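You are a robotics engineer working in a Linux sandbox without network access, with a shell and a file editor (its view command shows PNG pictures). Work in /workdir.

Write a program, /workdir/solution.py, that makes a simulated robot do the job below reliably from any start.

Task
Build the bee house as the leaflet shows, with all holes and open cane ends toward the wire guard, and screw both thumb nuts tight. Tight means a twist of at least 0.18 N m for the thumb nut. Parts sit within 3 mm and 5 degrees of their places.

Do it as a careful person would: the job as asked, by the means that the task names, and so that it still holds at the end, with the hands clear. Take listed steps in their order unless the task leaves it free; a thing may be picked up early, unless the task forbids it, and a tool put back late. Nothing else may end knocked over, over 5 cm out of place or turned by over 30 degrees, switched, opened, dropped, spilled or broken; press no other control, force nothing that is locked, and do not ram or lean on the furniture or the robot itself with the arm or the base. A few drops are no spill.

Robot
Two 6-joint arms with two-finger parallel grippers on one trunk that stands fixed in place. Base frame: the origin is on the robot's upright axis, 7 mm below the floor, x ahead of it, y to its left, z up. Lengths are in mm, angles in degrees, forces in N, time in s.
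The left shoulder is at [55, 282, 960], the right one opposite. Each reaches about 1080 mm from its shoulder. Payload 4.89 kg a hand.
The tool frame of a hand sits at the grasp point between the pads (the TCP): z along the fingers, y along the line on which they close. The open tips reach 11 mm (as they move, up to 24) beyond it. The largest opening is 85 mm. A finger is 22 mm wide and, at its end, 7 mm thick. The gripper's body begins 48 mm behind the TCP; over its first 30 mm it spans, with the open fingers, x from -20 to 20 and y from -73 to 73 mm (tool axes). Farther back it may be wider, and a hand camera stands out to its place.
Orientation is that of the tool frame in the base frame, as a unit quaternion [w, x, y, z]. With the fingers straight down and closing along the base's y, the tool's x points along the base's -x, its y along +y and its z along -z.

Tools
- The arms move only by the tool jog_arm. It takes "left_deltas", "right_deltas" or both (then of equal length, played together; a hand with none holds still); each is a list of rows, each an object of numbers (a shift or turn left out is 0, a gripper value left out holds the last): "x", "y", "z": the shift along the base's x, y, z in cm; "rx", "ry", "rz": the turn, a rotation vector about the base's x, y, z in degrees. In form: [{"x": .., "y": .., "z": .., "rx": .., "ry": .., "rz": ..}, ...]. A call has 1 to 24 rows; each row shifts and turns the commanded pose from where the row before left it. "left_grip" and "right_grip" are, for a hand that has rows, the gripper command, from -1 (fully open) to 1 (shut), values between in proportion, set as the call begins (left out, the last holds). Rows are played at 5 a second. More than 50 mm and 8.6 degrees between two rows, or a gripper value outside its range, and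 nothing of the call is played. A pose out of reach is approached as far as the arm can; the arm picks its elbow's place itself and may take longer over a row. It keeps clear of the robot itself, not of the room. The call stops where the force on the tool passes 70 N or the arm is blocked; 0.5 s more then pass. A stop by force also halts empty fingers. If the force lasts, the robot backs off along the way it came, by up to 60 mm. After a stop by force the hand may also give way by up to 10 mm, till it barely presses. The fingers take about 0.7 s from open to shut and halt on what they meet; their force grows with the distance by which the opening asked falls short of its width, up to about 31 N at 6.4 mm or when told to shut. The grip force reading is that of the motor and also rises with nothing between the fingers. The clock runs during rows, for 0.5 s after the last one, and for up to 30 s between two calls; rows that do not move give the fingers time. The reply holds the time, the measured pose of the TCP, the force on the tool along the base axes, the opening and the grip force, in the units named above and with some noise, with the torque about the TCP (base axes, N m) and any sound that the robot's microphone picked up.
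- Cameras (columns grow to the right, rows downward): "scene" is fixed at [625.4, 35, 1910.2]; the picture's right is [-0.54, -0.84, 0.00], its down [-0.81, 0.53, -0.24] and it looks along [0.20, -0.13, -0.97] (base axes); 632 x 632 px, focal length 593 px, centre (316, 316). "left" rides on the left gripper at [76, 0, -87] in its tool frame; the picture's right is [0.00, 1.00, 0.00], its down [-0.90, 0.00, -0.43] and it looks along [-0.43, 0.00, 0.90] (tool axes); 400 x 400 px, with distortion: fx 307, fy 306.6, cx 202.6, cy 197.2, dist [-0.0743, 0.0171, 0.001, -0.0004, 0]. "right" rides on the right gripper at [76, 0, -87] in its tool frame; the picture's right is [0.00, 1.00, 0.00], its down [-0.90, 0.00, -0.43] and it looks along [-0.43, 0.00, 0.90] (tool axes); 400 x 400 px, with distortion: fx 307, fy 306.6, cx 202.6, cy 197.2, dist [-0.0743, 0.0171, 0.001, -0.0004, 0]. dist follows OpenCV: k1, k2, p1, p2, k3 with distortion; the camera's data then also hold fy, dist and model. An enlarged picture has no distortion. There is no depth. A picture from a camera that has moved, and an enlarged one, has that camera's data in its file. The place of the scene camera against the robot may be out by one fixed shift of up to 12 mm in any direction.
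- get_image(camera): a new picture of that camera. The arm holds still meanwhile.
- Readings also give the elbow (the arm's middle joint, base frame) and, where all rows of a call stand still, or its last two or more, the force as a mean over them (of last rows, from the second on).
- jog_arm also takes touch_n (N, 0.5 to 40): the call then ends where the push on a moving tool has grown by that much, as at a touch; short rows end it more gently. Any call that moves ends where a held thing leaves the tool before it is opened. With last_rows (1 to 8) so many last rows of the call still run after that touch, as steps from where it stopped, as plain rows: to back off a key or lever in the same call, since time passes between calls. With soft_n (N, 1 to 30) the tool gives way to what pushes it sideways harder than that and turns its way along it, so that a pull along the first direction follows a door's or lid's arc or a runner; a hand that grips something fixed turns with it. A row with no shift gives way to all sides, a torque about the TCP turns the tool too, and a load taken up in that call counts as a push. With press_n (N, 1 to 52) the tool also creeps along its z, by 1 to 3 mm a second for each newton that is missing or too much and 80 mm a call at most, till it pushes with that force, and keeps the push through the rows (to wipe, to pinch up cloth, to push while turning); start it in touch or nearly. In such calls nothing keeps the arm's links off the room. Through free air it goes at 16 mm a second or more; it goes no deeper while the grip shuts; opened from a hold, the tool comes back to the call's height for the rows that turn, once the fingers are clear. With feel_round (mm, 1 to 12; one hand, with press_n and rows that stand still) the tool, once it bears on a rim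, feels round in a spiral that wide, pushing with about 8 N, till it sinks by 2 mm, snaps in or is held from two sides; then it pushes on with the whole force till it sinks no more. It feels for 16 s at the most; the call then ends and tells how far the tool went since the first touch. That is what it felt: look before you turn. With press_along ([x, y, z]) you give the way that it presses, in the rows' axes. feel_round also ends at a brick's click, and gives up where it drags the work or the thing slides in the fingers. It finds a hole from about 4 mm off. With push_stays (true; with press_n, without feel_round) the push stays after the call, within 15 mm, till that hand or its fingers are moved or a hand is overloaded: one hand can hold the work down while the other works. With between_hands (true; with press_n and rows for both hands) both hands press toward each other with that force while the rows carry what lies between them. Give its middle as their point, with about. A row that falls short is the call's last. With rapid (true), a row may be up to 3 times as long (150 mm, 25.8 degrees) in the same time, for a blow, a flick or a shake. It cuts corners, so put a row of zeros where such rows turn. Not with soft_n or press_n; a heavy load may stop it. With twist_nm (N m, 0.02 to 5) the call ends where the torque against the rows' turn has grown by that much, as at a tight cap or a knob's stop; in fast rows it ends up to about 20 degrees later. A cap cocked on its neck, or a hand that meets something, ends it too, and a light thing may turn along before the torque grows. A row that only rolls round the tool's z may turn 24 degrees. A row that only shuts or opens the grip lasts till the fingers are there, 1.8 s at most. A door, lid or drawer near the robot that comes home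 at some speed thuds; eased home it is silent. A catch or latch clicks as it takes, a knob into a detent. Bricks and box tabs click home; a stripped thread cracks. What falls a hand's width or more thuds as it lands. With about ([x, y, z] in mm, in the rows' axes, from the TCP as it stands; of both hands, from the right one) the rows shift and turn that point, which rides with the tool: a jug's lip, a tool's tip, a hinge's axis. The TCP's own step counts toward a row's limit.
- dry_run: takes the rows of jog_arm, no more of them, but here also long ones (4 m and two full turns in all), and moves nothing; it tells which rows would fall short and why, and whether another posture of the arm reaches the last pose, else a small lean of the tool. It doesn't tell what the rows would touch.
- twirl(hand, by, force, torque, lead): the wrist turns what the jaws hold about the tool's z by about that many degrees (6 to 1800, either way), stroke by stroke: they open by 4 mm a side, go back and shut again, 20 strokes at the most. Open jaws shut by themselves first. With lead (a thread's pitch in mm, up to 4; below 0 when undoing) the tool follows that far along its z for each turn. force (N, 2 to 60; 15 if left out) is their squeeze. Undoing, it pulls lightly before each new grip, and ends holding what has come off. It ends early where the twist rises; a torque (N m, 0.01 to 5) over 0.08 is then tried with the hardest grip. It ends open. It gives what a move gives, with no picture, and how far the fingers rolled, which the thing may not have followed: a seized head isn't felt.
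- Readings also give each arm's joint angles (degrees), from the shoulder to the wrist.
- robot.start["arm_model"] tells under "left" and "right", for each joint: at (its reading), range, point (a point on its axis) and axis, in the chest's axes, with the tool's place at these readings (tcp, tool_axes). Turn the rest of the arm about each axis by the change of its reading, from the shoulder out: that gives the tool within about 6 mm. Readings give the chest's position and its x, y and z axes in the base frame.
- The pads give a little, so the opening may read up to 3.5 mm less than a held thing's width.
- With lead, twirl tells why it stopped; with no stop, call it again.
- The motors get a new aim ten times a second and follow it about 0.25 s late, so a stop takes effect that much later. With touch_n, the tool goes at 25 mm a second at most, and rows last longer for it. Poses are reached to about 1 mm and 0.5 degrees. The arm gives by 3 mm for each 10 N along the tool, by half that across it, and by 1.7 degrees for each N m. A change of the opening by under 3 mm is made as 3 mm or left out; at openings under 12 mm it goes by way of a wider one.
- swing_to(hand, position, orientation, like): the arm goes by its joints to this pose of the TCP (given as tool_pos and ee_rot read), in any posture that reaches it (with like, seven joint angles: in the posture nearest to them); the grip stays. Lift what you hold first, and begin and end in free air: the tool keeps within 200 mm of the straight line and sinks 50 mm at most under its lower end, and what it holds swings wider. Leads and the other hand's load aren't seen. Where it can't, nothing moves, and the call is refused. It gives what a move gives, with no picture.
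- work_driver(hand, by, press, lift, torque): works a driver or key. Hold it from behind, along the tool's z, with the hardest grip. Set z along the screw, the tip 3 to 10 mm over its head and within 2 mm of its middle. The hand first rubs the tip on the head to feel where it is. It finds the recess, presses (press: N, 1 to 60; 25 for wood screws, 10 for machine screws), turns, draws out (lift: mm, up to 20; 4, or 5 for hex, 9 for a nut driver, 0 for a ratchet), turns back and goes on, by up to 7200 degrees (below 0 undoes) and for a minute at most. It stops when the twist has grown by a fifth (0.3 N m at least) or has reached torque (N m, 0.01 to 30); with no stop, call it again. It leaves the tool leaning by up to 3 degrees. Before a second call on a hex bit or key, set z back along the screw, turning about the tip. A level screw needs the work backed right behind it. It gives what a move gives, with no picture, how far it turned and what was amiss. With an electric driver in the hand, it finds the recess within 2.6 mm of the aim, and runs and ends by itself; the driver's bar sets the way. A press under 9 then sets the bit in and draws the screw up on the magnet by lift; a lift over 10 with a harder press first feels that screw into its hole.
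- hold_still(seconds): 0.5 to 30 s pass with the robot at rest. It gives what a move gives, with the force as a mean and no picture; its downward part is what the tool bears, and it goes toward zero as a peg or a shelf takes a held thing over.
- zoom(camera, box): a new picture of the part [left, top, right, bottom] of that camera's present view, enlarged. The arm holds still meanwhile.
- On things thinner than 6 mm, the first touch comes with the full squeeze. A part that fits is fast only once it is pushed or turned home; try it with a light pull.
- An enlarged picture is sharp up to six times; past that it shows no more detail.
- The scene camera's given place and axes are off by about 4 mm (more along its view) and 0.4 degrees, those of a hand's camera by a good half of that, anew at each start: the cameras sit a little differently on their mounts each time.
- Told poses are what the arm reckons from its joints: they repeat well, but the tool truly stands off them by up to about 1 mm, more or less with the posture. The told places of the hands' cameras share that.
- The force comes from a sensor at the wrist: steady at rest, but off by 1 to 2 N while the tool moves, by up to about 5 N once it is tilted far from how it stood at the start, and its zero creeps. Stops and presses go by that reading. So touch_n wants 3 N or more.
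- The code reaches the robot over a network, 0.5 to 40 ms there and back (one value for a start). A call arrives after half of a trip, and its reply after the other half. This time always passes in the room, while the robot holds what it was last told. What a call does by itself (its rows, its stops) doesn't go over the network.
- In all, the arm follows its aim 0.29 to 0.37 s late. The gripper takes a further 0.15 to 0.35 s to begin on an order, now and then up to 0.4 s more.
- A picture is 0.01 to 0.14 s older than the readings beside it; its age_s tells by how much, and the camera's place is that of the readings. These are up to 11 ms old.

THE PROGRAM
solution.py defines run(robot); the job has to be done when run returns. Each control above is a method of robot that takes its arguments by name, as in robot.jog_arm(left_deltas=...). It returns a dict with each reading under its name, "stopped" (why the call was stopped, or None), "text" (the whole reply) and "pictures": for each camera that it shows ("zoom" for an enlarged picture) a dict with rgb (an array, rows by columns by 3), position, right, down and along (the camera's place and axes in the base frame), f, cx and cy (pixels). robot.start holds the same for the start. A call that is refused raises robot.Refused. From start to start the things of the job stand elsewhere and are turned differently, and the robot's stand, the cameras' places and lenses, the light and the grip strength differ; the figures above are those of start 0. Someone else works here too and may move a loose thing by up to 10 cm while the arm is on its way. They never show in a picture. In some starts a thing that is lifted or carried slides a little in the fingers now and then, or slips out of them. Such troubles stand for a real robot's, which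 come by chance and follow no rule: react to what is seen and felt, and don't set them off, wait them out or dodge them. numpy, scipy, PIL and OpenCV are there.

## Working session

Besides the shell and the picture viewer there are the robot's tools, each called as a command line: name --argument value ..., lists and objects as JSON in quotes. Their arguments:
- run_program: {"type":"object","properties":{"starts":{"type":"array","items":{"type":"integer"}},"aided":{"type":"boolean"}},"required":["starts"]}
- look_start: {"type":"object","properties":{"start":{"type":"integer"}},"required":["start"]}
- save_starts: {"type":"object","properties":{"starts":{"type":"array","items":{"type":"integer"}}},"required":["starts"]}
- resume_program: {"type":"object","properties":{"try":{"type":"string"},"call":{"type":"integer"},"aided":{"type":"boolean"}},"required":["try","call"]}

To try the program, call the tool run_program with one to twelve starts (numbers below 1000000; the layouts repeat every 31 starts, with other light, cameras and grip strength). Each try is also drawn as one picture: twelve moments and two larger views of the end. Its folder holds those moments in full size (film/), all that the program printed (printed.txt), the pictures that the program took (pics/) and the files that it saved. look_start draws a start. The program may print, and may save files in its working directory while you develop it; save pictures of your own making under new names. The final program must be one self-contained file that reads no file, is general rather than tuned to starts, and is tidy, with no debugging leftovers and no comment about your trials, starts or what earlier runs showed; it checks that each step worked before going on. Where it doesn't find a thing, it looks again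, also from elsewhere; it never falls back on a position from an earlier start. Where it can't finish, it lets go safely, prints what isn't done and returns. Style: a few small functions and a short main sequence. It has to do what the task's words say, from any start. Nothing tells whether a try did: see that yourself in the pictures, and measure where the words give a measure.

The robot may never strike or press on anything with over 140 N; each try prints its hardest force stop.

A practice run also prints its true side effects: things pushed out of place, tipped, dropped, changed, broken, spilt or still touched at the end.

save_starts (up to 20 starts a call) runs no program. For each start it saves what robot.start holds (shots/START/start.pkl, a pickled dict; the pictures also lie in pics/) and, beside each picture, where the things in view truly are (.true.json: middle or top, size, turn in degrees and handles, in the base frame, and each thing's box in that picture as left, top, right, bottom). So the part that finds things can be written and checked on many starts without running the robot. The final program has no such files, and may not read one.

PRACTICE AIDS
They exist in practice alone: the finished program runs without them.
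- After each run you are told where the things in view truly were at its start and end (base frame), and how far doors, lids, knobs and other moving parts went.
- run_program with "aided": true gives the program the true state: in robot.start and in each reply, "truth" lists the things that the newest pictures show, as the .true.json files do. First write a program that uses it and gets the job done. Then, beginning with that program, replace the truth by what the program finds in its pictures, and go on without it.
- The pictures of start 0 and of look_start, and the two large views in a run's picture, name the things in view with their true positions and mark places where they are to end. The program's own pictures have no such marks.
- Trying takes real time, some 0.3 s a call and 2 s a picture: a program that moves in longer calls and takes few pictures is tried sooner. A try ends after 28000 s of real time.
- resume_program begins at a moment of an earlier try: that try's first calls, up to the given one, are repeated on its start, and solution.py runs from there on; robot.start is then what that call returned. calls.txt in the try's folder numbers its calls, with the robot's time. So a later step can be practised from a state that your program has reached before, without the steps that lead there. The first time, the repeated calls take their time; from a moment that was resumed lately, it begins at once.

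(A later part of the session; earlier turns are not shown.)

run_program --starts '[264,236,237,238,239,240,241,242,243,244,245,246]'

```text
start 264: the program ran to its end; ended at 1795 s after 790 calls; force stops 0; side effects: none; picture: runs/031_start264/film.png
truly, at the start (base frame, mm): bee house floor middle [922.0, -174.0, 835.0], turned 78.0 degrees; nest tray middle [871.0, 112.0, 769.0], turned -104.0 degrees; drilled block middle [726.0, -634.0, 764.0], turned -46.0 degrees; drilled block middle [610.0, -528.0, 764.0], turned 85.0 degrees; nest tray middle [1004.0, 77.0, 762.0], turned -96.0 degrees; thick bamboo cane middle [694.0, -32.0, 761.0], turned -94.0 degrees; thick bamboo cane middle [690.0, -98.0, 761.0], turned -94.0 degrees; thick bamboo cane middle [686.0, -164.0, 761.0], turned 86.0 degrees; thick bamboo cane middle [682.0, -233.0, 761.0], turned -94.0 degrees; nest tray middle [749.0, 179.0, 759.0], turned -108.0 degrees; thin bamboo cane middle [696.0, -2.0, 759.0], turned -94.0 degrees; thin bamboo cane middle [692.0, -68.0, 759.0], turned 86.0 degrees; thin bamboo cane middle [688.0, -134.0, 759.0], turned -94.0 degrees; thin bamboo cane middle [684.0, -200.0, 759.0], turned -94.0 degrees; thin bamboo cane middle [680.0, -265.0, 759.0], turned -94.0 degrees; back panel middle [997.0, 324.0, 808.0], turned -36.0 degrees
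truly, at the end (base frame, mm): bee house floor middle [921.0, -172.0, 835.0], turned 78.0 degrees; nest tray middle [920.0, -172.0, 793.0], turned -102.0 degrees; nest tray middle [921.0, -172.0, 830.0], turned -102.0 degrees; thick bamboo cane middle [916.0, -188.0, 832.0], turned -102.0 degrees; thick bamboo cane middle [924.0, -155.0, 832.0], turned -102.0 degrees; nest tray middle [920.0, -172.0, 857.0], turned -102.0 degrees; thin bamboo cane middle [914.0, -200.0, 859.0], turned -102.0 degrees; thin bamboo cane middle [907.0, -228.0, 859.0], turned -102.0 degrees; thin bamboo cane middle [920.0, -172.0, 859.0], turned -102.0 degrees; back panel middle [978.0, -184.0, 814.0], turned 78.0 degrees; wire guard middle [865.0, -160.0, 814.0], turned 78.0 degrees; bee house roof middle [921.0, -172.0, 890.0], turned 78.0 degrees; thumb nut middle [940.0, -83.0, 919.0], turned -39.0 degrees; thumb nut middle [902.0, -260.0, 919.0], turned 129.0 degrees
The bee house is built and both thumb nuts are tight.

start 236: the program ran to its end; ended at 2056 s after 928 calls; force stops 0; side effects: none; picture: runs/031_start236/film.png
truly, at the start (base frame, mm): bee house floor middle [840.0, -240.0, 827.0], turned -109.0 degrees; nest tray middle [832.0, 26.0, 760.0], turned -98.0 degrees; drilled block middle [672.0, -434.0, 755.0], turned -81.0 degrees; drilled block middle [689.0, -585.0, 755.0], turned 11.0 degrees; nest tray middle [964.0, 13.0, 753.0], turned -93.0 degrees; thick bamboo cane middle [684.0, -111.0, 753.0], turned -96.0 degrees; thick bamboo cane middle [677.0, -177.0, 753.0], turned -96.0 degrees; thick bamboo cane middle [670.0, -242.0, 753.0], turned 84.0 degrees; thick bamboo cane middle [662.0, -311.0, 753.0], turned -96.0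 degrees; nest tray middle [708.0, 106.0, 750.0], turned -100.0 degrees; thin bamboo cane middle [687.0, -81.0, 750.0], turned -96.0 degrees; thin bamboo cane middle [680.0, -147.0, 750.0], turned 84.0 degrees; thin bamboo cane middle [673.0, -212.0, 750.0], turned -96.0 degrees; thin bamboo cane middle [666.0, -278.0, 750.0], turned -96.0 degrees; thin bamboo cane middle [659.0, -344.0, 750.0], turned -96.0 degrees; back panel middle [923.0, 271.0, 799.0], turned 11.0 degrees
truly, at the end (base frame, mm): bee house floor middle [839.0, -239.0, 827.0], turned -109.0 degrees; nest tray middle [839.0, -240.0, 784.0], turned -109.0 degrees; nest tray middle [839.0, -239.0, 821.0], turned -109.0 degrees; thick bamboo cane middle [833.0, -256.0, 823.0], turned -109.0 degrees; nest tray middle [839.0, -239.0, 848.0], turned -109.0 degrees; thin bamboo cane middle [829.0, -266.0, 850.0], turned -109.0 degrees; back panel middle [894.0, -257.0, 805.0], turned -109.0 degrees; wire guard middle [785.0, -220.0, 805.0], turned 71.0 degrees; bee house roof middle [839.0, -240.0, 882.0], turned -109.0 degrees; thumb nut middle [809.0, -325.0, 910.0], turned 84.0 degrees; thumb nut middle [869.0, -153.0, 910.0], turned -52.0 degrees; cane board middle [673.0, -212.0, 743.0], turned -96.0 degrees
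At the drilled block: something slipped out of the right hand.
At the thin cane: something slipped out of the right hand.
At the back panel: something slipped out of the left hand.
At the thumb nut: something slipped out of the right hand.
The bee house is built and both thumb nuts are tight.

start 237: the program ran to its end; ended at 2017 s after 829 calls; force stops 0; side effects: none; picture: runs/031_start237/film.png
truly, at the start (base frame, mm): bee house floor middle [904.0, -141.0, 830.0], turned 50.0 degrees; nest tray middle [821.0, 163.0, 763.0], turned -91.0 degrees; drilled block middle [715.0, -399.0, 758.0], turned -114.0 degrees; drilled block middle [791.0, -631.0, 758.0], turned 100.0 degrees; nest tray middle [1004.0, 158.0, 756.0], turned -99.0 degrees; thick bamboo cane middle [699.0, -12.0, 756.0], turned -92.0 degrees; thick bamboo cane middle [697.0, -78.0, 756.0], turned -92.0 degrees; thick bamboo cane middle [695.0, -144.0, 756.0], turned 88.0 degrees; thick bamboo cane middle [693.0, -214.0, 756.0], turned -92.0 degrees; nest tray middle [697.0, 188.0, 753.0], turned -87.0 degrees; thin bamboo cane middle [700.0, 18.0, 753.0], turned -92.0 degrees; thin bamboo cane middle [698.0, -48.0, 753.0], turned 88.0 degrees; thin bamboo cane middle [696.0, -114.0, 753.0], turned -92.0 degrees; thin bamboo cane middle [694.0, -180.0, 753.0], turned -92.0 degrees; thin bamboo cane middle [692.0, -246.0, 753.0], turned -92.0 degrees; back panel middle [898.0, 391.0, 802.0], turned 28.0 degrees
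truly, at the end (base frame, mm): bee house floor middle [902.0, -140.0, 830.0], turned 49.0 degrees; nest tray middle [902.0, -140.0, 787.0], turned -131.0 degrees; nest tray middle [901.0, -140.0, 824.0], turned -131.0 degrees; nest tray middle [901.0, -140.0, 851.0], turned -131.0 degrees; back panel middle [947.0, -178.0, 808.0], turned 49.0 degrees; wire guard middle [859.0, -102.0, 808.0], turned 50.0 degrees; bee house roof middle [901.0, -140.0, 885.0], turned 49.0 degrees; thumb nut middle [961.0, -71.0, 913.0], turned -49.0 degrees; thumb nut middle [843.0, -209.0, 913.0], turned 67.0 degrees
At the wire guard: something slipped out of the left hand.
At the roof: something slipped out of the right hand.
The bee house is built and both thumb nuts are tight.

start 238: the program ran to its end; ended at 1922 s after 809 calls; force stops 0; side effects: none; picture: runs/031_start238/film.png
truly, at the start (base frame, mm): bee house floor middle [878.0, 65.0, 822.0], turned -17.0 degrees; nest tray middle [759.0, 285.0, 755.0], turned -82.0 degrees; drilled block middle [710.0, -249.0, 750.0], turned -21.0 degrees; drilled block middle [810.0, -414.0, 750.0], turned 101.0 degrees; nest tray middle [914.0, 323.0, 748.0], turned -88.0 degrees; thick bamboo cane middle [641.0, 105.0, 748.0], turned -85.0 degrees; thick bamboo cane middle [648.0, 39.0, 748.0], turned -85.0 degrees; thick bamboo cane middle [654.0, -27.0, 748.0], turned 95.0 degrees; thick bamboo cane middle [660.0, -96.0, 748.0], turned -85.0 degrees; nest tray middle [621.0, 279.0, 746.0], turned -78.0 degrees; thin bamboo cane middle [639.0, 135.0, 746.0], turned -85.0 degrees; thin bamboo cane middle [645.0, 69.0, 746.0], turned 95.0 degrees; thin bamboo cane middle [651.0, 3.0, 746.0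], turned -85.0 degrees; thin bamboo cane middle [657.0, -62.0, 746.0], turned -85.0 degrees; thin bamboo cane middle [663.0, -128.0, 746.0], turned -85.0 degrees; back panel middle [695.0, 524.0, 794.0], turned -21.0 degrees
truly, at the end (base frame, mm): bee house floor middle [875.0, 65.0, 822.0], turned -17.0 degrees; nest tray middle [875.0, 64.0, 779.0], turned -17.0 degrees; nest tray middle [875.0, 65.0, 816.0], turned -17.0 degrees; thick bamboo cane middle [891.0, 59.0, 818.0], turned -17.0 degrees; nest tray middle [874.0, 65.0, 844.0], turned -17.0 degrees; thin bamboo cane middle [848.0, 73.0, 846.0], turned -17.0 degrees; back panel middle [893.0, 121.0, 800.0], turned -17.0 degrees; wire guard middle [858.0, 10.0, 800.0], turned -17.0 degrees; bee house roof middle [875.0, 65.0, 877.0], turned 163.0 degrees; thumb nut middle [788.0, 92.0, 906.0], turned -77.0 degrees; thumb nut middle [962.0, 39.0, 906.0], turned -87.0 degrees; panel stand middle [688.0, 504.0, 743.0], turned -111.0 degrees
At the thin cane: the fingers missed the thin cane.
The bee house is built and both thumb nuts are tight.

start 239: the program ran to its end; ended at 1687 s after 776 calls; force stops 0; side effects: none; picture: runs/031_start239/film.png
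truly, at the start (base frame, mm): bee house floor middle [896.0, -125.0, 823.0], turned -94.0 degrees; nest tray middle [816.0, 141.0, 756.0], turned -88.0 degrees; drilled block middle [722.0, -345.0, 751.0], turned 117.0 degrees; drilled block middle [722.0, -503.0, 751.0], turned -69.0 degrees; nest tray middle [945.0, 147.0, 749.0], turned -93.0 degrees; thick bamboo cane middle [710.0, -32.0, 749.0], turned -88.0 degrees; thick bamboo cane middle [712.0, -98.0, 749.0], turned -88.0 degrees; thick bamboo cane middle [714.0, -164.0, 749.0], turned 92.0 degrees; thick bamboo cane middle [716.0, -233.0, 749.0], turned -88.0 degrees; nest tray middle [690.0, 149.0, 747.0], turned -88.0 degrees; thin bamboo cane middle [709.0, -2.0, 747.0], turned -88.0 degrees; thin bamboo cane middle [711.0, -68.0, 747.0], turned 92.0 degrees; thin bamboo cane middle [713.0, -134.0, 747.0], turned -88.0 degrees; thin bamboo cane middle [715.0, -200.0, 747.0], turned -88.0 degrees; thin bamboo cane middle [717.0, -266.0, 747.0], turned -88.0 degrees; back panel middle [813.0, 343.0, 795.0], turned 5.0 degrees
truly, at the end (base frame, mm): bee house floor middle [894.0, -125.0, 823.0], turned -94.0 degrees; nest tray middle [894.0, -125.0, 780.0], turned -94.0 degrees; nest tray middle [894.0, -126.0, 817.0], turned -94.0 degrees; thick bamboo cane middle [893.0, -143.0, 819.0], turned -94.0 degrees; thick bamboo cane middle [895.0, -110.0, 819.0], turned -94.0 degrees; thick bamboo cane middle [892.0, -179.0, 819.0], turned -94.0 degrees; nest tray middle [894.0, -127.0, 844.0], turned -94.0 degrees; thin bamboo cane middle [892.0, -156.0, 847.0], turned -94.0 degrees; thin bamboo cane middle [891.0, -185.0, 847.0], turned -94.0 degrees; thin bamboo cane middle [894.0, -126.0,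 847.0], turned -94.0 degrees; back panel middle [952.0, -130.0, 801.0], turned 86.0 degrees; wire guard middle [837.0, -121.0, 801.0], turned -94.0 degrees; bee house roof middle [894.0, -126.0, 878.0], turned 86.0 degrees; thumb nut middle [888.0, -216.0, 906.0], turned 8.0 degrees; thumb nut middle [901.0, -35.0, 906.0], turned -41.0 degrees
The bee house is built and both thumb nuts are tight.

start 240: the program ran to its end; ended at 1818 s after 807 calls; force stops 0; side effects: none; picture: runs/031_start240/film.png
truly, at the start (base frame, mm): bee house floor middle [903.0, -406.0, 822.0], turned -92.0 degrees; nest tray middle [885.0, -82.0, 755.0], turned -100.0 degrees; drilled block middle [661.0, -792.0, 750.0], turned 165.0 degrees; drilled block middle [681.0, -579.0, 750.0], turned 170.0 degrees; nest tray middle [1016.0, -117.0, 748.0], turned -101.0 degrees; thick bamboo cane middle [748.0, -246.0, 748.0], turned -111.0 degrees; thick bamboo cane middle [723.0, -307.0, 748.0], turned -111.0 degrees; thick bamboo cane middle [699.0, -369.0, 748.0], turned 69.0 degrees; thick bamboo cane middle [674.0, -433.0, 748.0], turned -111.0 degrees; nest tray middle [754.0, -40.0, 745.0], turned -93.0 degrees; thin bamboo cane middle [759.0, -218.0, 745.0], turned -111.0 degrees; thin bamboo cane middle [735.0, -279.0, 745.0], turned 69.0 degrees; thin bamboo cane middle [710.0, -341.0, 745.0], turned -111.0 degrees; thin bamboo cane middle [686.0, -402.0, 745.0], turned -111.0 degrees; thin bamboo cane middle [662.0, -463.0, 745.0], turned -111.0 degrees; back panel middle [998.0, 132.0, 794.0], turned -41.0 degrees
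truly, at the end (base frame, mm): bee house floor middle [870.0, -405.0, 822.0], turned -103.0 degrees; nest tray middle [870.0, -405.0, 779.0], turned -103.0 degrees; nest tray middle [870.0, -405.0, 816.0], turned -103.0 degrees; thick bamboo cane middle [866.0, -423.0, 818.0], turned -103.0 degrees; nest tray middle [870.0, -405.0, 843.0], turned -103.0 degrees; thin bamboo cane middle [863.0, -433.0, 845.0], turned -104.0 degrees; thin bamboo cane middle [857.0, -462.0, 845.0], turned -103.0 degrees; back panel middle [927.0, -418.0, 800.0], turned 76.0 degrees; wire guard middle [813.0, -393.0, 800.0], turned 76.0 degrees; bee house roof middle [871.0, -405.0, 877.0], turned -103.0 degrees; thumb nut middle [849.0, -494.0, 905.0], turned -109.0 degrees; thumb nut middle [891.0, -317.0, 905.0], turned 120.0 degrees; cane board middle [712.0, -338.0, 738.0], turned -112.0 degrees
The bee house is built and both thumb nuts are tight.

start 241: the program ran to its end; ended at 2151 s after 987 calls; force stops 0; side effects: none; picture: runs/031_start241/film.png
truly, at the start (base frame, mm): bee house floor middle [894.0, -333.0, 837.0], turned 174.0 degrees; nest tray middle [823.0, -105.0, 770.0], turned -91.0 degrees; drilled block middle [743.0, -542.0, 765.0], turned -95.0 degrees; drilled block middle [667.0, -650.0, 765.0], turned 98.0 degrees; nest tray middle [963.0, -116.0, 763.0], turned -91.0 degrees; thick bamboo cane middle [666.0, -217.0, 763.0], turned -94.0 degrees; thick bamboo cane middle [661.0, -283.0, 763.0], turned -94.0 degrees; thick bamboo cane middle [656.0, -349.0, 763.0], turned 86.0 degrees; thick bamboo cane middle [651.0, -418.0, 763.0], turned -94.0 degrees; nest tray middle [699.0, -23.0, 760.0], turned -94.0 degrees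; thin bamboo cane middle [668.0, -187.0, 760.0], turned -94.0 degrees; thin bamboo cane middle [663.0, -253.0, 760.0], turned 86.0 degrees; thin bamboo cane middle [658.0, -318.0, 760.0], turned -94.0 degrees; thin bamboo cane middle [653.0, -384.0, 760.0], turned -94.0 degrees; thin bamboo cane middle [649.0, -450.0, 760.0], turned -94.0 degrees; back panel middle [814.0, 198.0, 809.0], turned -33.0 degrees
truly, at the end (base frame, mm): bee house floor middle [891.0, -331.0, 837.0], turned 173.0 degrees; nest tray middle [891.0, -332.0, 794.0], turned -7.0 degrees; nest tray middle [891.0, -332.0, 831.0], turned -7.0 degrees; nest tray middle [891.0, -331.0, 858.0], turned -7.0 degrees; thin bamboo cane middle [949.0, -338.0, 860.0], turned -7.0 degrees; back panel middle [897.0, -274.0, 815.0], turned -7.0 degrees; wire guard middle [885.0, -389.0, 815.0], turned -7.0 degrees; bee house roof middle [891.0, -330.0, 892.0], turned 173.0 degrees; thumb nut middle [801.0, -321.0, 920.0], turned 101.0 degrees; thumb nut middle [982.0, -342.0, 920.0], turned 13.0 degrees; cane board middle [658.0, -319.0, 753.0], turned -94.0 degrees
At the yellow tray: something slipped out of the right hand.
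At the roof: the roof does not go into its place.
At the roof: the roof does not go into its place.
The bee house is built and both thumb nuts are tight.

start 242: the program ran to its end; ended at 1826 s after 837 calls; force stops 0; side effects: none; picture: runs/031_start242/film.png
truly, at the start (base frame, mm): bee house floor middle [909.0, -277.0, 838.0], turned 32.0 degrees; nest tray middle [839.0, -10.0, 772.0], turned -92.0 degrees; drilled block middle [784.0, -447.0, 767.0], turned 89.0 degrees; drilled block middle [667.0, -502.0, 767.0], turned -94.0 degrees; nest tray middle [985.0, -32.0, 765.0], turned -93.0 degrees; thick bamboo cane middle [668.0, -186.0, 765.0], turned -96.0 degrees; thick bamboo cane middle [660.0, -251.0, 765.0], turned -96.0 degrees; thick bamboo cane middle [653.0, -317.0, 765.0], turned 84.0 degrees; thick bamboo cane middle [645.0, -386.0, 765.0], turned -96.0 degrees; nest tray middle [704.0, -12.0, 762.0], turned -96.0 degrees; thin bamboo cane middle [671.0, -156.0, 762.0], turned -96.0 degrees; thin bamboo cane middle [664.0, -221.0, 762.0], turned 84.0 degrees; thin bamboo cane middle [656.0, -287.0, 762.0], turned -96.0 degrees; thin bamboo cane middle [649.0, -352.0, 762.0], turned -96.0 degrees; thin bamboo cane middle [642.0, -418.0, 762.0], turned -96.0 degrees; back panel middle [908.0, 223.0, 811.0], turned -42.0 degrees
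truly, at the end (base frame, mm): bee house floor middle [908.0, -276.0, 838.0], turned 33.0 degrees; nest tray middle [908.0, -275.0, 796.0], turned -147.0 degrees; nest tray middle [908.0, -274.0, 833.0], turned -147.0 degrees; thick bamboo cane middle [893.0, -284.0, 835.0], turned -147.0 degrees; nest tray middle [907.0, -276.0, 860.0], turned -147.0 degrees; thin bamboo cane middle [883.0, -292.0, 862.0], turned -147.0 degrees; back panel middle [939.0, -325.0, 817.0], turned 33.0 degrees; wire guard middle [877.0, -226.0, 817.0], turned 33.0 degrees; bee house roof middle [907.0, -276.0, 894.0], turned 33.0 degrees; thumb nut middle [985.0, -226.0, 922.0], turned -54.0 degrees; thumb nut middle [831.0, -325.0, 922.0], turned 23.0 degrees; cane board middle [657.0, -285.0, 755.0], turned -96.0 degrees
The bee house is built and both thumb nuts are tight.

start 243: the program ran to its end; ended at 1744 s after 809 calls; force stops 0; side effects: none; picture: runs/031_start243/film.png
truly, at the start (base frame, mm): bee house floor middle [933.0, -227.0, 838.0], turned 121.0 degrees; nest tray middle [873.0, 54.0, 771.0], turned -92.0 degrees; drilled block middle [664.0, -538.0, 766.0], turned 155.0 degrees; drilled block middle [671.0, -691.0, 766.0], turned -72.0 degrees; nest tray middle [1013.0, 33.0, 764.0], turned -102.0 degrees; thick bamboo cane middle [740.0, -153.0, 764.0], turned -103.0 degrees; thick bamboo cane middle [726.0, -218.0, 764.0], turned -103.0 degrees; thick bamboo cane middle [712.0, -282.0, 764.0], turned 77.0 degrees; thick bamboo cane middle [697.0, -350.0, 764.0], turned -103.0 degrees; nest tray middle [749.0, 69.0, 762.0], turned -96.0 degrees; thin bamboo cane middle [747.0, -124.0, 762.0], turned -103.0 degrees;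 thin bamboo cane middle [733.0, -188.0, 762.0], turned 77.0 degrees; thin bamboo cane middle [718.0, -252.0, 762.0], turned -103.0 degrees; thin bamboo cane middle [704.0, -317.0, 762.0], turned -103.0 degrees; thin bamboo cane middle [690.0, -381.0, 762.0], turned -103.0 degrees; back panel middle [929.0, 278.0, 810.0], turned -28.0 degrees
truly, at the end (base frame, mm): bee house floor middle [922.0, -228.0, 838.0], turned 131.0 degrees; nest tray middle [922.0, -228.0, 795.0], turned -49.0 degrees; nest tray middle [922.0, -228.0, 832.0], turned -49.0 degrees; nest tray middle [922.0, -227.0, 860.0], turned -49.0 degrees; back panel middle [966.0, -190.0, 816.0], turned -49.0 degrees; wire guard middle [878.0, -265.0, 816.0], turned -49.0 degrees; bee house roof middle [922.0, -227.0, 893.0], turned 131.0 degrees; thumb nut middle [862.0, -159.0, 922.0], turned 52.0 degrees; thumb nut middle [982.0, -296.0, 922.0], turned -90.0 degrees; cane board middle [719.0, -250.0, 755.0], turned -103.0 degrees
The bee house is built and both thumb nuts are tight.

start 244: the program ran to its end; ended at 1821 s after 789 calls; force stops 0; side effects: none; picture: runs/031_start244/film.png
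truly, at the start (base frame, mm): bee house floor middle [871.0, -154.0, 824.0], turned 178.0 degrees; nest tray middle [812.0, 121.0, 757.0], turned -96.0 degrees; drilled block middle [620.0, -370.0, 752.0], turned -88.0 degrees; drilled block middle [601.0, -492.0, 752.0], turned -23.0 degrees; nest tray middle [951.0, 59.0, 750.0], turned -95.0 degrees; thick bamboo cane middle [666.0, -50.0, 750.0], turned -100.0 degrees; thick bamboo cane middle [654.0, -115.0, 750.0], turned -100.0 degrees; thick bamboo cane middle [642.0, -180.0, 750.0], turned 80.0 degrees; thick bamboo cane middle [630.0, -248.0, 750.0], turned -100.0 degrees; nest tray middle [686.0, 157.0, 747.0], turned -93.0 degrees; thin bamboo cane middle [672.0, -20.0, 747.0], turned -100.0 degrees; thin bamboo cane middle [660.0, -85.0, 747.0], turned 80.0 degrees; thin bamboo cane middle [648.0, -150.0, 747.0], turned -100.0 degrees; thin bamboo cane middle [636.0, -215.0, 747.0], turned -100.0 degrees; thin bamboo cane middle [624.0, -280.0, 747.0], turned -100.0 degrees; back panel middle [900.0, 314.0, 796.0], turned 4.0 degrees
truly, at the end (base frame, mm): bee house floor middle [870.0, -153.0, 824.0], turned 178.0 degrees; nest tray middle [870.0, -152.0, 781.0], turned 178.0 degrees; nest tray middle [870.0, -153.0, 818.0], turned 178.0 degrees; thick bamboo cane middle [818.0, -151.0, 820.0], turned 178.0 degrees; thick bamboo cane middle [853.0, -153.0, 820.0], turned 178.0 degrees; thick bamboo cane middle [923.0, -156.0, 820.0], turned 178.0 degrees; nest tray middle [870.0, -152.0, 845.0], turned 178.0 degrees; thin bamboo cane middle [812.0, -150.0, 847.0], turned 178.0 degrees; thin bamboo cane middle [928.0, -156.0, 847.0], turned 178.0 degrees; thin bamboo cane middle [841.0,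 -151.0, 847.0], turned 178.0 degrees; back panel middle [868.0, -211.0, 802.0], turned -2.0 degrees; wire guard middle [871.0, -95.0, 802.0], turned -2.0 degrees; bee house roof middle [871.0, -153.0, 879.0], turned 178.0 degrees; thumb nut middle [779.0, -150.0, 907.0], turned -177.0 degrees; thumb nut middle [961.0, -156.0, 907.0], turned -22.0 degrees; cane board middle [648.0, -149.0, 740.0], turned -100.0 degrees
At the yellow tray: the yellow tray is not where it was.
The bee house is built and both thumb nuts are tight.

start 245: the program ran to its end; ended at 1762 s after 785 calls; force stops 0; side effects: none; picture: runs/031_start245/film.png
truly, at the start (base frame, mm): bee house floor middle [896.0, -123.0, 831.0], turned -96.0 degrees; nest tray middle [877.0, 136.0, 765.0], turned -90.0 degrees; drilled block middle [722.0, -406.0, 760.0], turned -77.0 degrees; drilled block middle [778.0, -502.0, 760.0], turned -84.0 degrees; nest tray middle [1033.0, 134.0, 758.0], turned -90.0 degrees; thick bamboo cane middle [738.0, -64.0, 758.0], turned -97.0 degrees; thick bamboo cane middle [730.0, -130.0, 758.0], turned -97.0 degrees; thick bamboo cane middle [722.0, -195.0, 758.0], turned 83.0 degrees; thick bamboo cane middle [714.0, -264.0, 758.0], turned -97.0 degrees; nest tray middle [729.0, 123.0, 755.0], turned -89.0 degrees; thin bamboo cane middle [741.0, -34.0, 755.0], turned -97.0 degrees; thin bamboo cane middle [734.0, -100.0, 755.0], turned 83.0 degrees; thin bamboo cane middle [726.0, -165.0, 755.0], turned -97.0 degrees; thin bamboo cane middle [718.0, -231.0, 755.0], turned -97.0 degrees; thin bamboo cane middle [710.0, -296.0, 755.0], turned -97.0 degrees; back panel middle [846.0, 355.0, 804.0], turned -24.0 degrees
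truly, at the end (base frame, mm): bee house floor middle [895.0, -121.0, 831.0], turned -96.0 degrees; nest tray middle [894.0, -121.0, 789.0], turned -97.0 degrees; nest tray middle [894.0, -120.0, 826.0], turned -96.0 degrees; thick bamboo cane middle [892.0, -138.0, 828.0], turned -96.0 degrees; nest tray middle [895.0, -120.0, 853.0], turned -96.0 degrees; thin bamboo cane middle [891.0, -149.0, 855.0], turned -96.0 degrees; back panel middle [952.0, -128.0, 810.0], turned 84.0 degrees; wire guard middle [837.0, -114.0, 810.0], turned -96.0 degrees; bee house roof middle [895.0, -120.0, 887.0], turned -96.0 degrees; thumb nut middle [885.0, -211.0, 915.0], turned 61.0 degrees; thumb nut middle [905.0, -31.0, 915.0], turned -13.0 degrees
At the thin cane: something slipped out of the right hand.
The bee house is built and both thumb nuts are tight.

start 246: the program ran to its end; ended at 1836 s after 793 calls; force stops 0; side effects: none; picture: runs/031_start246/film.png
truly, at the start (base frame, mm): bee house floor middle [912.0, -111.0, 823.0], turned 95.0 degrees; nest tray middle [860.0, 127.0, 756.0], turned -88.0 degrees; drilled block middle [807.0, -540.0, 751.0], turned 177.0 degrees; drilled block middle [803.0, -391.0, 751.0], turned -17.0 degrees; nest tray middle [990.0, 130.0, 749.0], turned -91.0 degrees; thick bamboo cane middle [756.0, -63.0, 749.0], turned -97.0 degrees; thick bamboo cane middle [747.0, -129.0, 749.0], turned -97.0 degrees; thick bamboo cane middle [739.0, -194.0, 749.0], turned 83.0 degrees; thick bamboo cane middle [730.0, -263.0, 749.0], turned -97.0 degrees; nest tray middle [734.0, 150.0, 746.0], turned -88.0 degrees; thin bamboo cane middle [760.0, -33.0, 746.0], turned -97.0 degrees; thin bamboo cane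 middle [751.0, -99.0, 746.0], turned 83.0 degrees; thin bamboo cane middle [743.0, -164.0, 746.0], turned -97.0 degrees; thin bamboo cane middle [734.0, -230.0, 746.0], turned -97.0 degrees; thin bamboo cane middle [726.0, -295.0, 746.0], turned -97.0 degrees; back panel middle [982.0, 359.0, 795.0], turned -31.0 degrees
truly, at the end (base frame, mm): bee house floor middle [878.0, -130.0, 823.0], turned 83.0 degrees; nest tray middle [878.0, -130.0, 780.0], turned -97.0 degrees; nest tray middle [878.0, -130.0, 817.0], turned -97.0 degrees; thick bamboo cane middle [876.0, -148.0, 819.0], turned -97.0 degrees; nest tray middle [878.0, -130.0, 844.0], turned -97.0 degrees; thin bamboo cane middle [874.0, -159.0, 846.0], turned -97.0 degrees; back panel middle [936.0, -138.0, 801.0], turned 83.0 degrees; wire guard middle [821.0, -122.0, 801.0], turned -97.0 degrees; bee house roof middle [878.0, -130.0, 878.0], turned -97.0 degrees; thumb nut middle [889.0, -40.0, 906.0], turned -140.0 degrees; thumb nut middle [868.0, -220.0, 906.0], turned -15.0 degrees
The bee house is built and both thumb nuts are tight.
```

```bash
cd /workdir && cat dev/flayers.py; python dev/flayers.py 031 264 236 237 238 239 240 && cp tmp/a.png tmp/a1.png && python dev/flayers.py 031 241 242 243 244 245 246 && cp tmp/a.png tmp/a2.png
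```

```text
# flayers.py RUN [starts] : each finished layer and the side view, from pics/ alone
import sys,glob,cv2,numpy as np,os,json
rows=[]; size=245
for d in sorted(glob.glob(f'/workdir/runs/{sys.argv[1]}_*')):
    if len(sys.argv)>2 and d.split('start')[-1] not in sys.argv[2:]: continue
    F={int(os.path.basename(f).split('_')[0]):f for f in glob.glob(d+'/pics/*zoom.png')}; I=sorted(F)
    Z=[int(l.split()[0]) for l in open(d+'/calls.txt') if 'zoom' in l]; assert len(Z)==len(I)
    P=[np.array(json.load(open(F[i][:-3]+'json'))['position']) for i in I]
    S=[k for k in range(2,len(Z)) if Z[k]-Z[k-1]==1 and Z[k-1]-Z[k-2]==3 and abs(P[k]-P[k-2]-[0,0,45]).max()<4]
    if len(S)!=11: print(d,len(S),[I[k] for k in S])
    def wide(k): return k+2<len(Z) and Z[k+2]-Z[k+1]<=4   # a look at the house, then straight on to a part
    ends=[k for k in S if wide(k)]; g=S[1] if len(S)==11 or not ends else ends[0]; y=S[-6]
    b=S[-1]; side=next((k for k in range(b+3,len(Z)-1) if abs(P[k-1]-P[k+1]).max()<1),b)
    ims=[]
    for k in (g+1,y+1,b,side):
        im=cv2.resize(cv2.imread(F[I[k]]),(size,size),interpolation=cv2.INTER_AREA); cv2.putText(im,f'{d[-3:]}@{I[k]}',(3,16),0,.55,(0,0,255),2); ims.append(im)
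    rows.append(np.hstack(ims))
if len(rows)%2: rows.append(0*rows[0])
cv2.imwrite('/workdir/tmp/a.png',np.vstack([np.hstack(rows[k:k+2]) for k in range(0,len(rows),2)]))
```

View /workdir/tmp/a1.png

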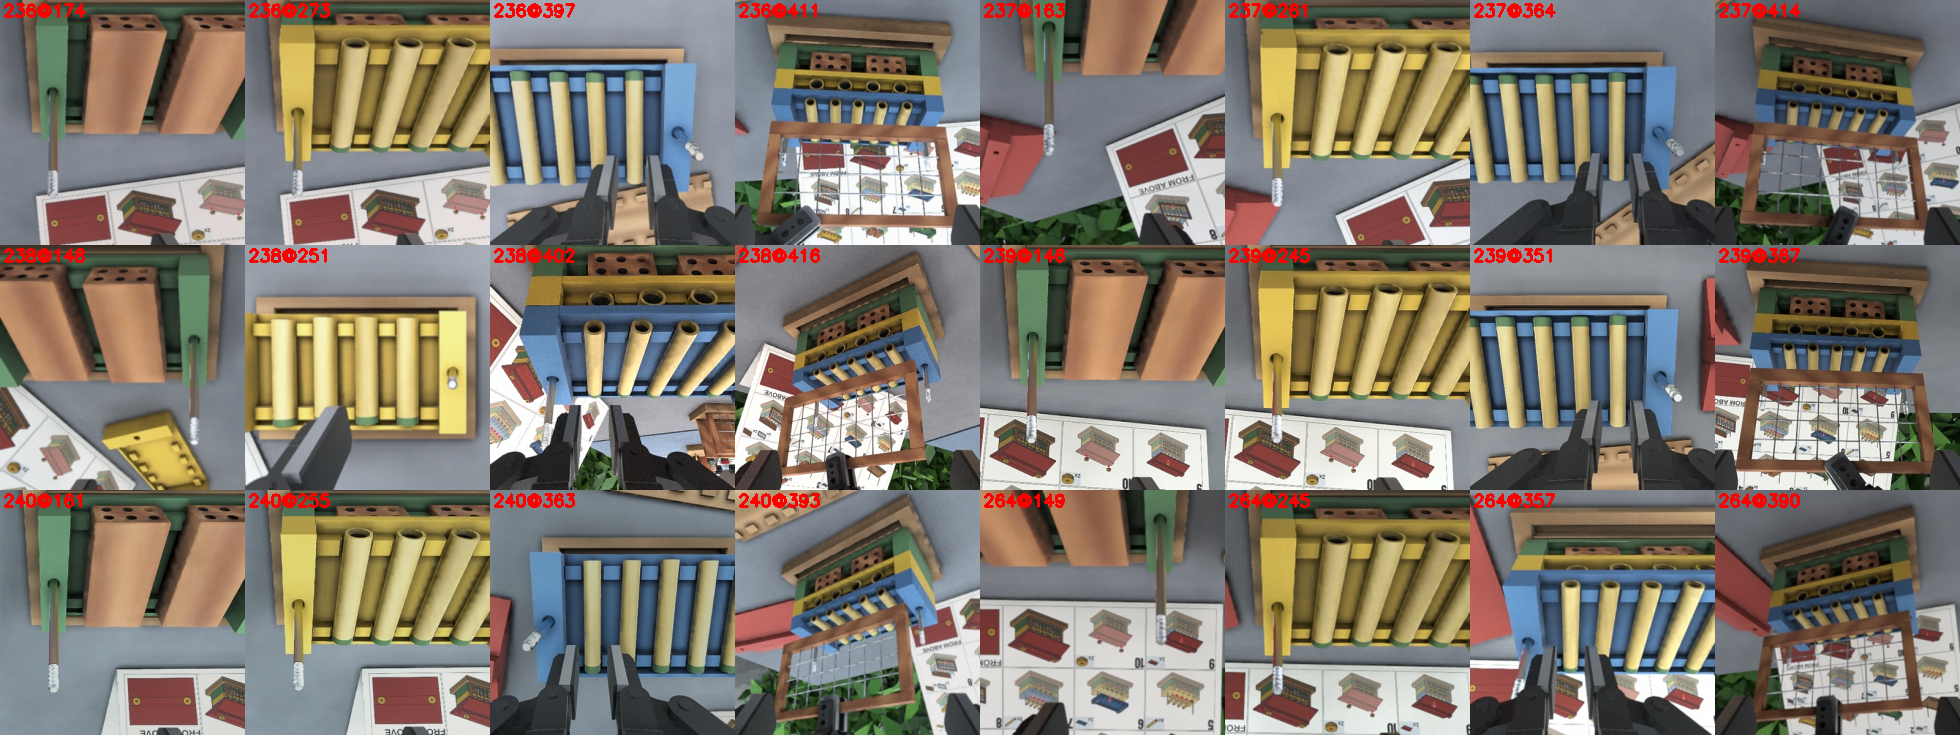

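View /workdir/tmp/a2.png

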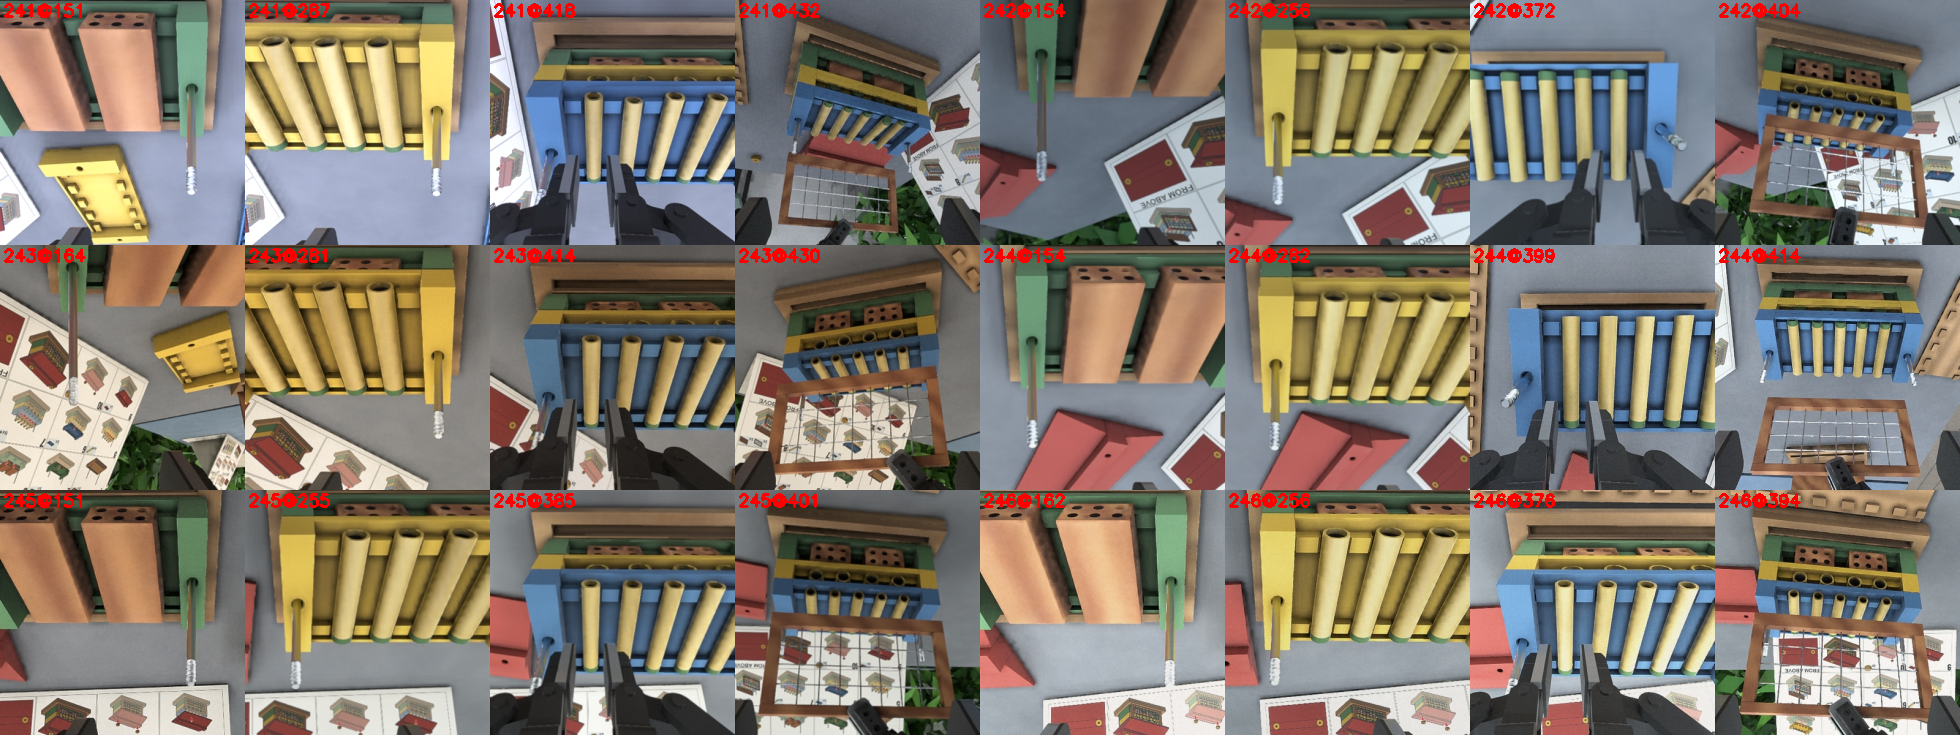

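```bash
cd /workdir && cat dev/fp.py; ls runs/031_start241/pics/*zoom.png | tail -75 | xargs -n1 basename | tr '\n' ' '; sed -n '560,850p' runs/031_start241/calls.txt | cut -c1-150 | head -150
```

```text
# fp.py cols size TAG=a:b ... montage from pics/ of a final-build run
import sys,glob,cv2,numpy as np,os
cols,size=int(sys.argv[1]),int(sys.argv[2]); ims=[]
for a in sys.argv[3:]:
    tag,r=a.split('='); d='/workdir/runs/'+tag.replace(':','_start')
    F={int(os.path.basename(f).split('_')[0]):f for f in glob.glob(d+'/pics/*zoom.png')}
    I=[i for i in sorted(F) if int(r.split(':')[0])<=i<=int(r.split(':')[1])] if ':' in r else [int(x) for x in r.split(',')]
    for i in I:
        im=cv2.resize(cv2.imread(F[i]),(size,size),interpolation=cv2.INTER_AREA); cv2.putText(im,f'{tag[4:]}@{i}',(3,16),0,.55,(0,0,255),2); ims.append(im)
while len(ims)%cols: ims.append(0*ims[0])
cv2.imwrite('/workdir/tmp/a.png',np.vstack([np.hstack(ims[k:k+cols]) for k in range(0,len(ims),cols)]))
365_zoom.png 368_zoom.png 376_zoom.png 377_zoom.png 380_zoom.png 382_zoom.png 383_zoom.png 388_zoom.png 390_zoom.png 391_zoom.png 394_zoom.png 397_zoom.png 398_zoom.png 402_zoom.png 410_zoom.png 411_zoom.png 414_zoom.png 417_zoom.png 418_zoom.png 421_zoom.png 429_zoom.png 432_zoom.png 435_zoom.png 454_zoom.png 469_zoom.png 476_zoom.png 479_zoom.png 482_zoom.png 498_zoom.png 500_zoom.png 506_zoom.png 510_zoom.png 516_zoom.png 522_zoom.png 528_zoom.png 534_zoom.png 539_zoom.png 545_zoom.png 550_zoom.png 554_zoom.png 571_zoom.png 574_zoom.png 576_zoom.png 578_zoom.png 584_zoom.png 589_zoom.png 595_zoom.png 600_zoom.png 605_zoom.png 612_zoom.png 617_zoom.png 624_zoom.png 629_zoom.png 636_zoom.png 650_zoom.png 652_zoom.png 654_zoom.png 656_zoom.png 662_zoom.png 670_zoom.png 677_zoom.png 683_zoom.png 684_zoom.png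 686_zoom.png 692_zoom.png 693_zoom.png 698_zoom.png 699_zoom.png 702_zoom.png 709_zoom.png 710_zoom.png 717_zoom.png 718_zoom.png 720_zoom.png 863_zoom.png 560 1260.9 s jog_arm
561 1264.3 s jog_arm
562 1264.3 s zoom
563 1266.5 s jog_arm
564 1267.7 s jog_arm
565 1271.2 s jog_arm
566 1274.7 s jog_arm
567 1274.7 s zoom
568 1276.8 s jog_arm
569 1278.0 s jog_arm
570 1279.2 s jog_arm
571 1280.5 s jog_arm
572 1284.1 s jog_arm
573 1287.5 s jog_arm
574 1287.6 s zoom
575 1289.7 s jog_arm
576 1290.9 s jog_arm
577 1292.2 s jog_arm
578 1295.1 s jog_arm
579 1295.1 s zoom
580 1297.2 s jog_arm
581 1298.4 s jog_arm
582 1299.6 s jog_arm
583 1300.9 s jog_arm
584 1304.2 s jog_arm
585 1307.7 s jog_arm
586 1307.7 s zoom
587 1309.9 s jog_arm
588 1311.2 s jog_arm
589 1312.4 s jog_arm
590 1315.9 s jog_arm
591 1319.4 s jog_arm
592 1324.1 s jog_arm
593 1325.9 s jog_arm
594 1327.2 s jog_arm
595 1329.7 s jog_arm
596 1331.2 s jog_arm
597 1334.2 s jog_arm
598 1339.4 s jog_arm
599 1339.4 s zoom
600 1346.0 s jog_arm
601 1346.0 s zoom
602 1351.2 s jog_arm
603 1351.2 s zoom
604 1356.0 s jog_arm
605 1356.0 s zoom
606 1358.1 s jog_arm
607 1360.2 s jog_arm
608 1361.6 s jog_arm
609 1364.6 s jog_arm
610 1369.1 s jog_arm
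611 1369.1 s zoom
612 1371.2 s jog_arm
613 1372.5 s jog_arm
614 1373.7 s jog_arm
615 1374.9 s jog_arm
616 1376.2 s jog_arm
617 1379.9 s jog_arm
618 1383.4 s jog_arm
619 1383.4 s zoom
620 1385.5 s jog_arm
621 1386.7 s jog_arm
622 1387.9 s jog_arm
623 1391.0 s jog_arm
624 1394.4 s jog_arm
625 1394.4 s zoom
626 1396.9 s jog_arm
627 1398.1 s jog_arm
628 1401.7 s jog_arm
629 1403.4 s jog_arm
630 1406.4 s jog_arm
631 1406.4 s zoom
632 1406.5 s zoom
633 1412.4 s jog_arm
634 1412.4 s zoom
635 1414.7 s jog_arm
636 1416.7 s jog_arm
637 1418.8 s jog_arm
638 1421.8 s jog_arm
639 1426.7 s jog_arm
640 1426.7 s zoom
641 1426.9 s zoom
642 1429.4 s jog_arm
643 1431.2 s jog_arm
644 1432.4 s jog_arm
645 1435.5 s jog_arm
646 1435.5 s zoom
647 1435.6 s zoom
648 1442.2 s jog_arm
649 1443.3 s jog_arm
650 1443.3 s zoom
651 1445.4 s jog_arm
652 1447.4 s jog_arm
653 1449.5 s jog_arm
654 1452.5 s jog_arm
655 1458.0 s jog_arm
656 1459.0 s jog_arm
657 1459.0 s zoom
658 1459.2 s zoom
659 1461.6 s jog_arm
660 1462.8 s jog_arm
661 1464.5 s jog_arm
662 1465.5 s jog_arm
663 1468.5 s jog_arm
664 1468.5 s zoom
665 1468.6 s zoom
666 1473.4 s jog_arm
667 1473.5 s zoom
668 1475.6 s jog_arm
669 1477.6 s jog_arm
670 1479.9 s jog_arm
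671 1481.3 s jog_arm
672 1484.3 s jog_arm
673 1485.3 s jog_arm
674 1488.8 s jog_arm
675 1490.0 s jog_arm
676 1493.0 s jog_arm
677 1494.2 s jog_arm
678 1497.6 s jog_arm
679 1499.0 s jog_arm
680 1502.9 s jog_arm
681 1505.0 s jog_arm
682 1508.5 s jog_arm
683 1509.9 s jog_arm
684 1512.9 s jog_arm
685 1514.1 s jog_arm
686 1517.6 s jog_arm
687 1518.8 s jog_arm
688 1521.8 s jog_arm
689 1523.0 s jog_arm
690 1526.5 s jog_arm
691 1527.9 s jog_arm
692 1530.9 s jog_arm
693 1532.1 s jog_arm
694 1535.5 s jog_arm
695 1536.8 s jog_arm
696 1539.8 s jog_arm
697 1541.0 s jog_arm
698 1544.5 s jog_arm
699 1545.7 s jog_arm
700 1548.7 s jog_arm
701 1549.9 s jog_arm
702 1553.4 s jog_arm
703 1554.8 s jog_arm
704 1557.8 s jog_arm
705 1559.2 s jog_arm
706 1562.6 s jog_arm
707 1564.1 s jog_arm
708 1567.1 s jog_arm
709 1568.3 s jog_arm
```

```bash
cd /workdir && python dev/fp.py 5 380 031:241=383,418,498,500,506,510,528,554,576,578,584,589,636,654,656,662,670,677,683,684
```

```text
(no output)
```

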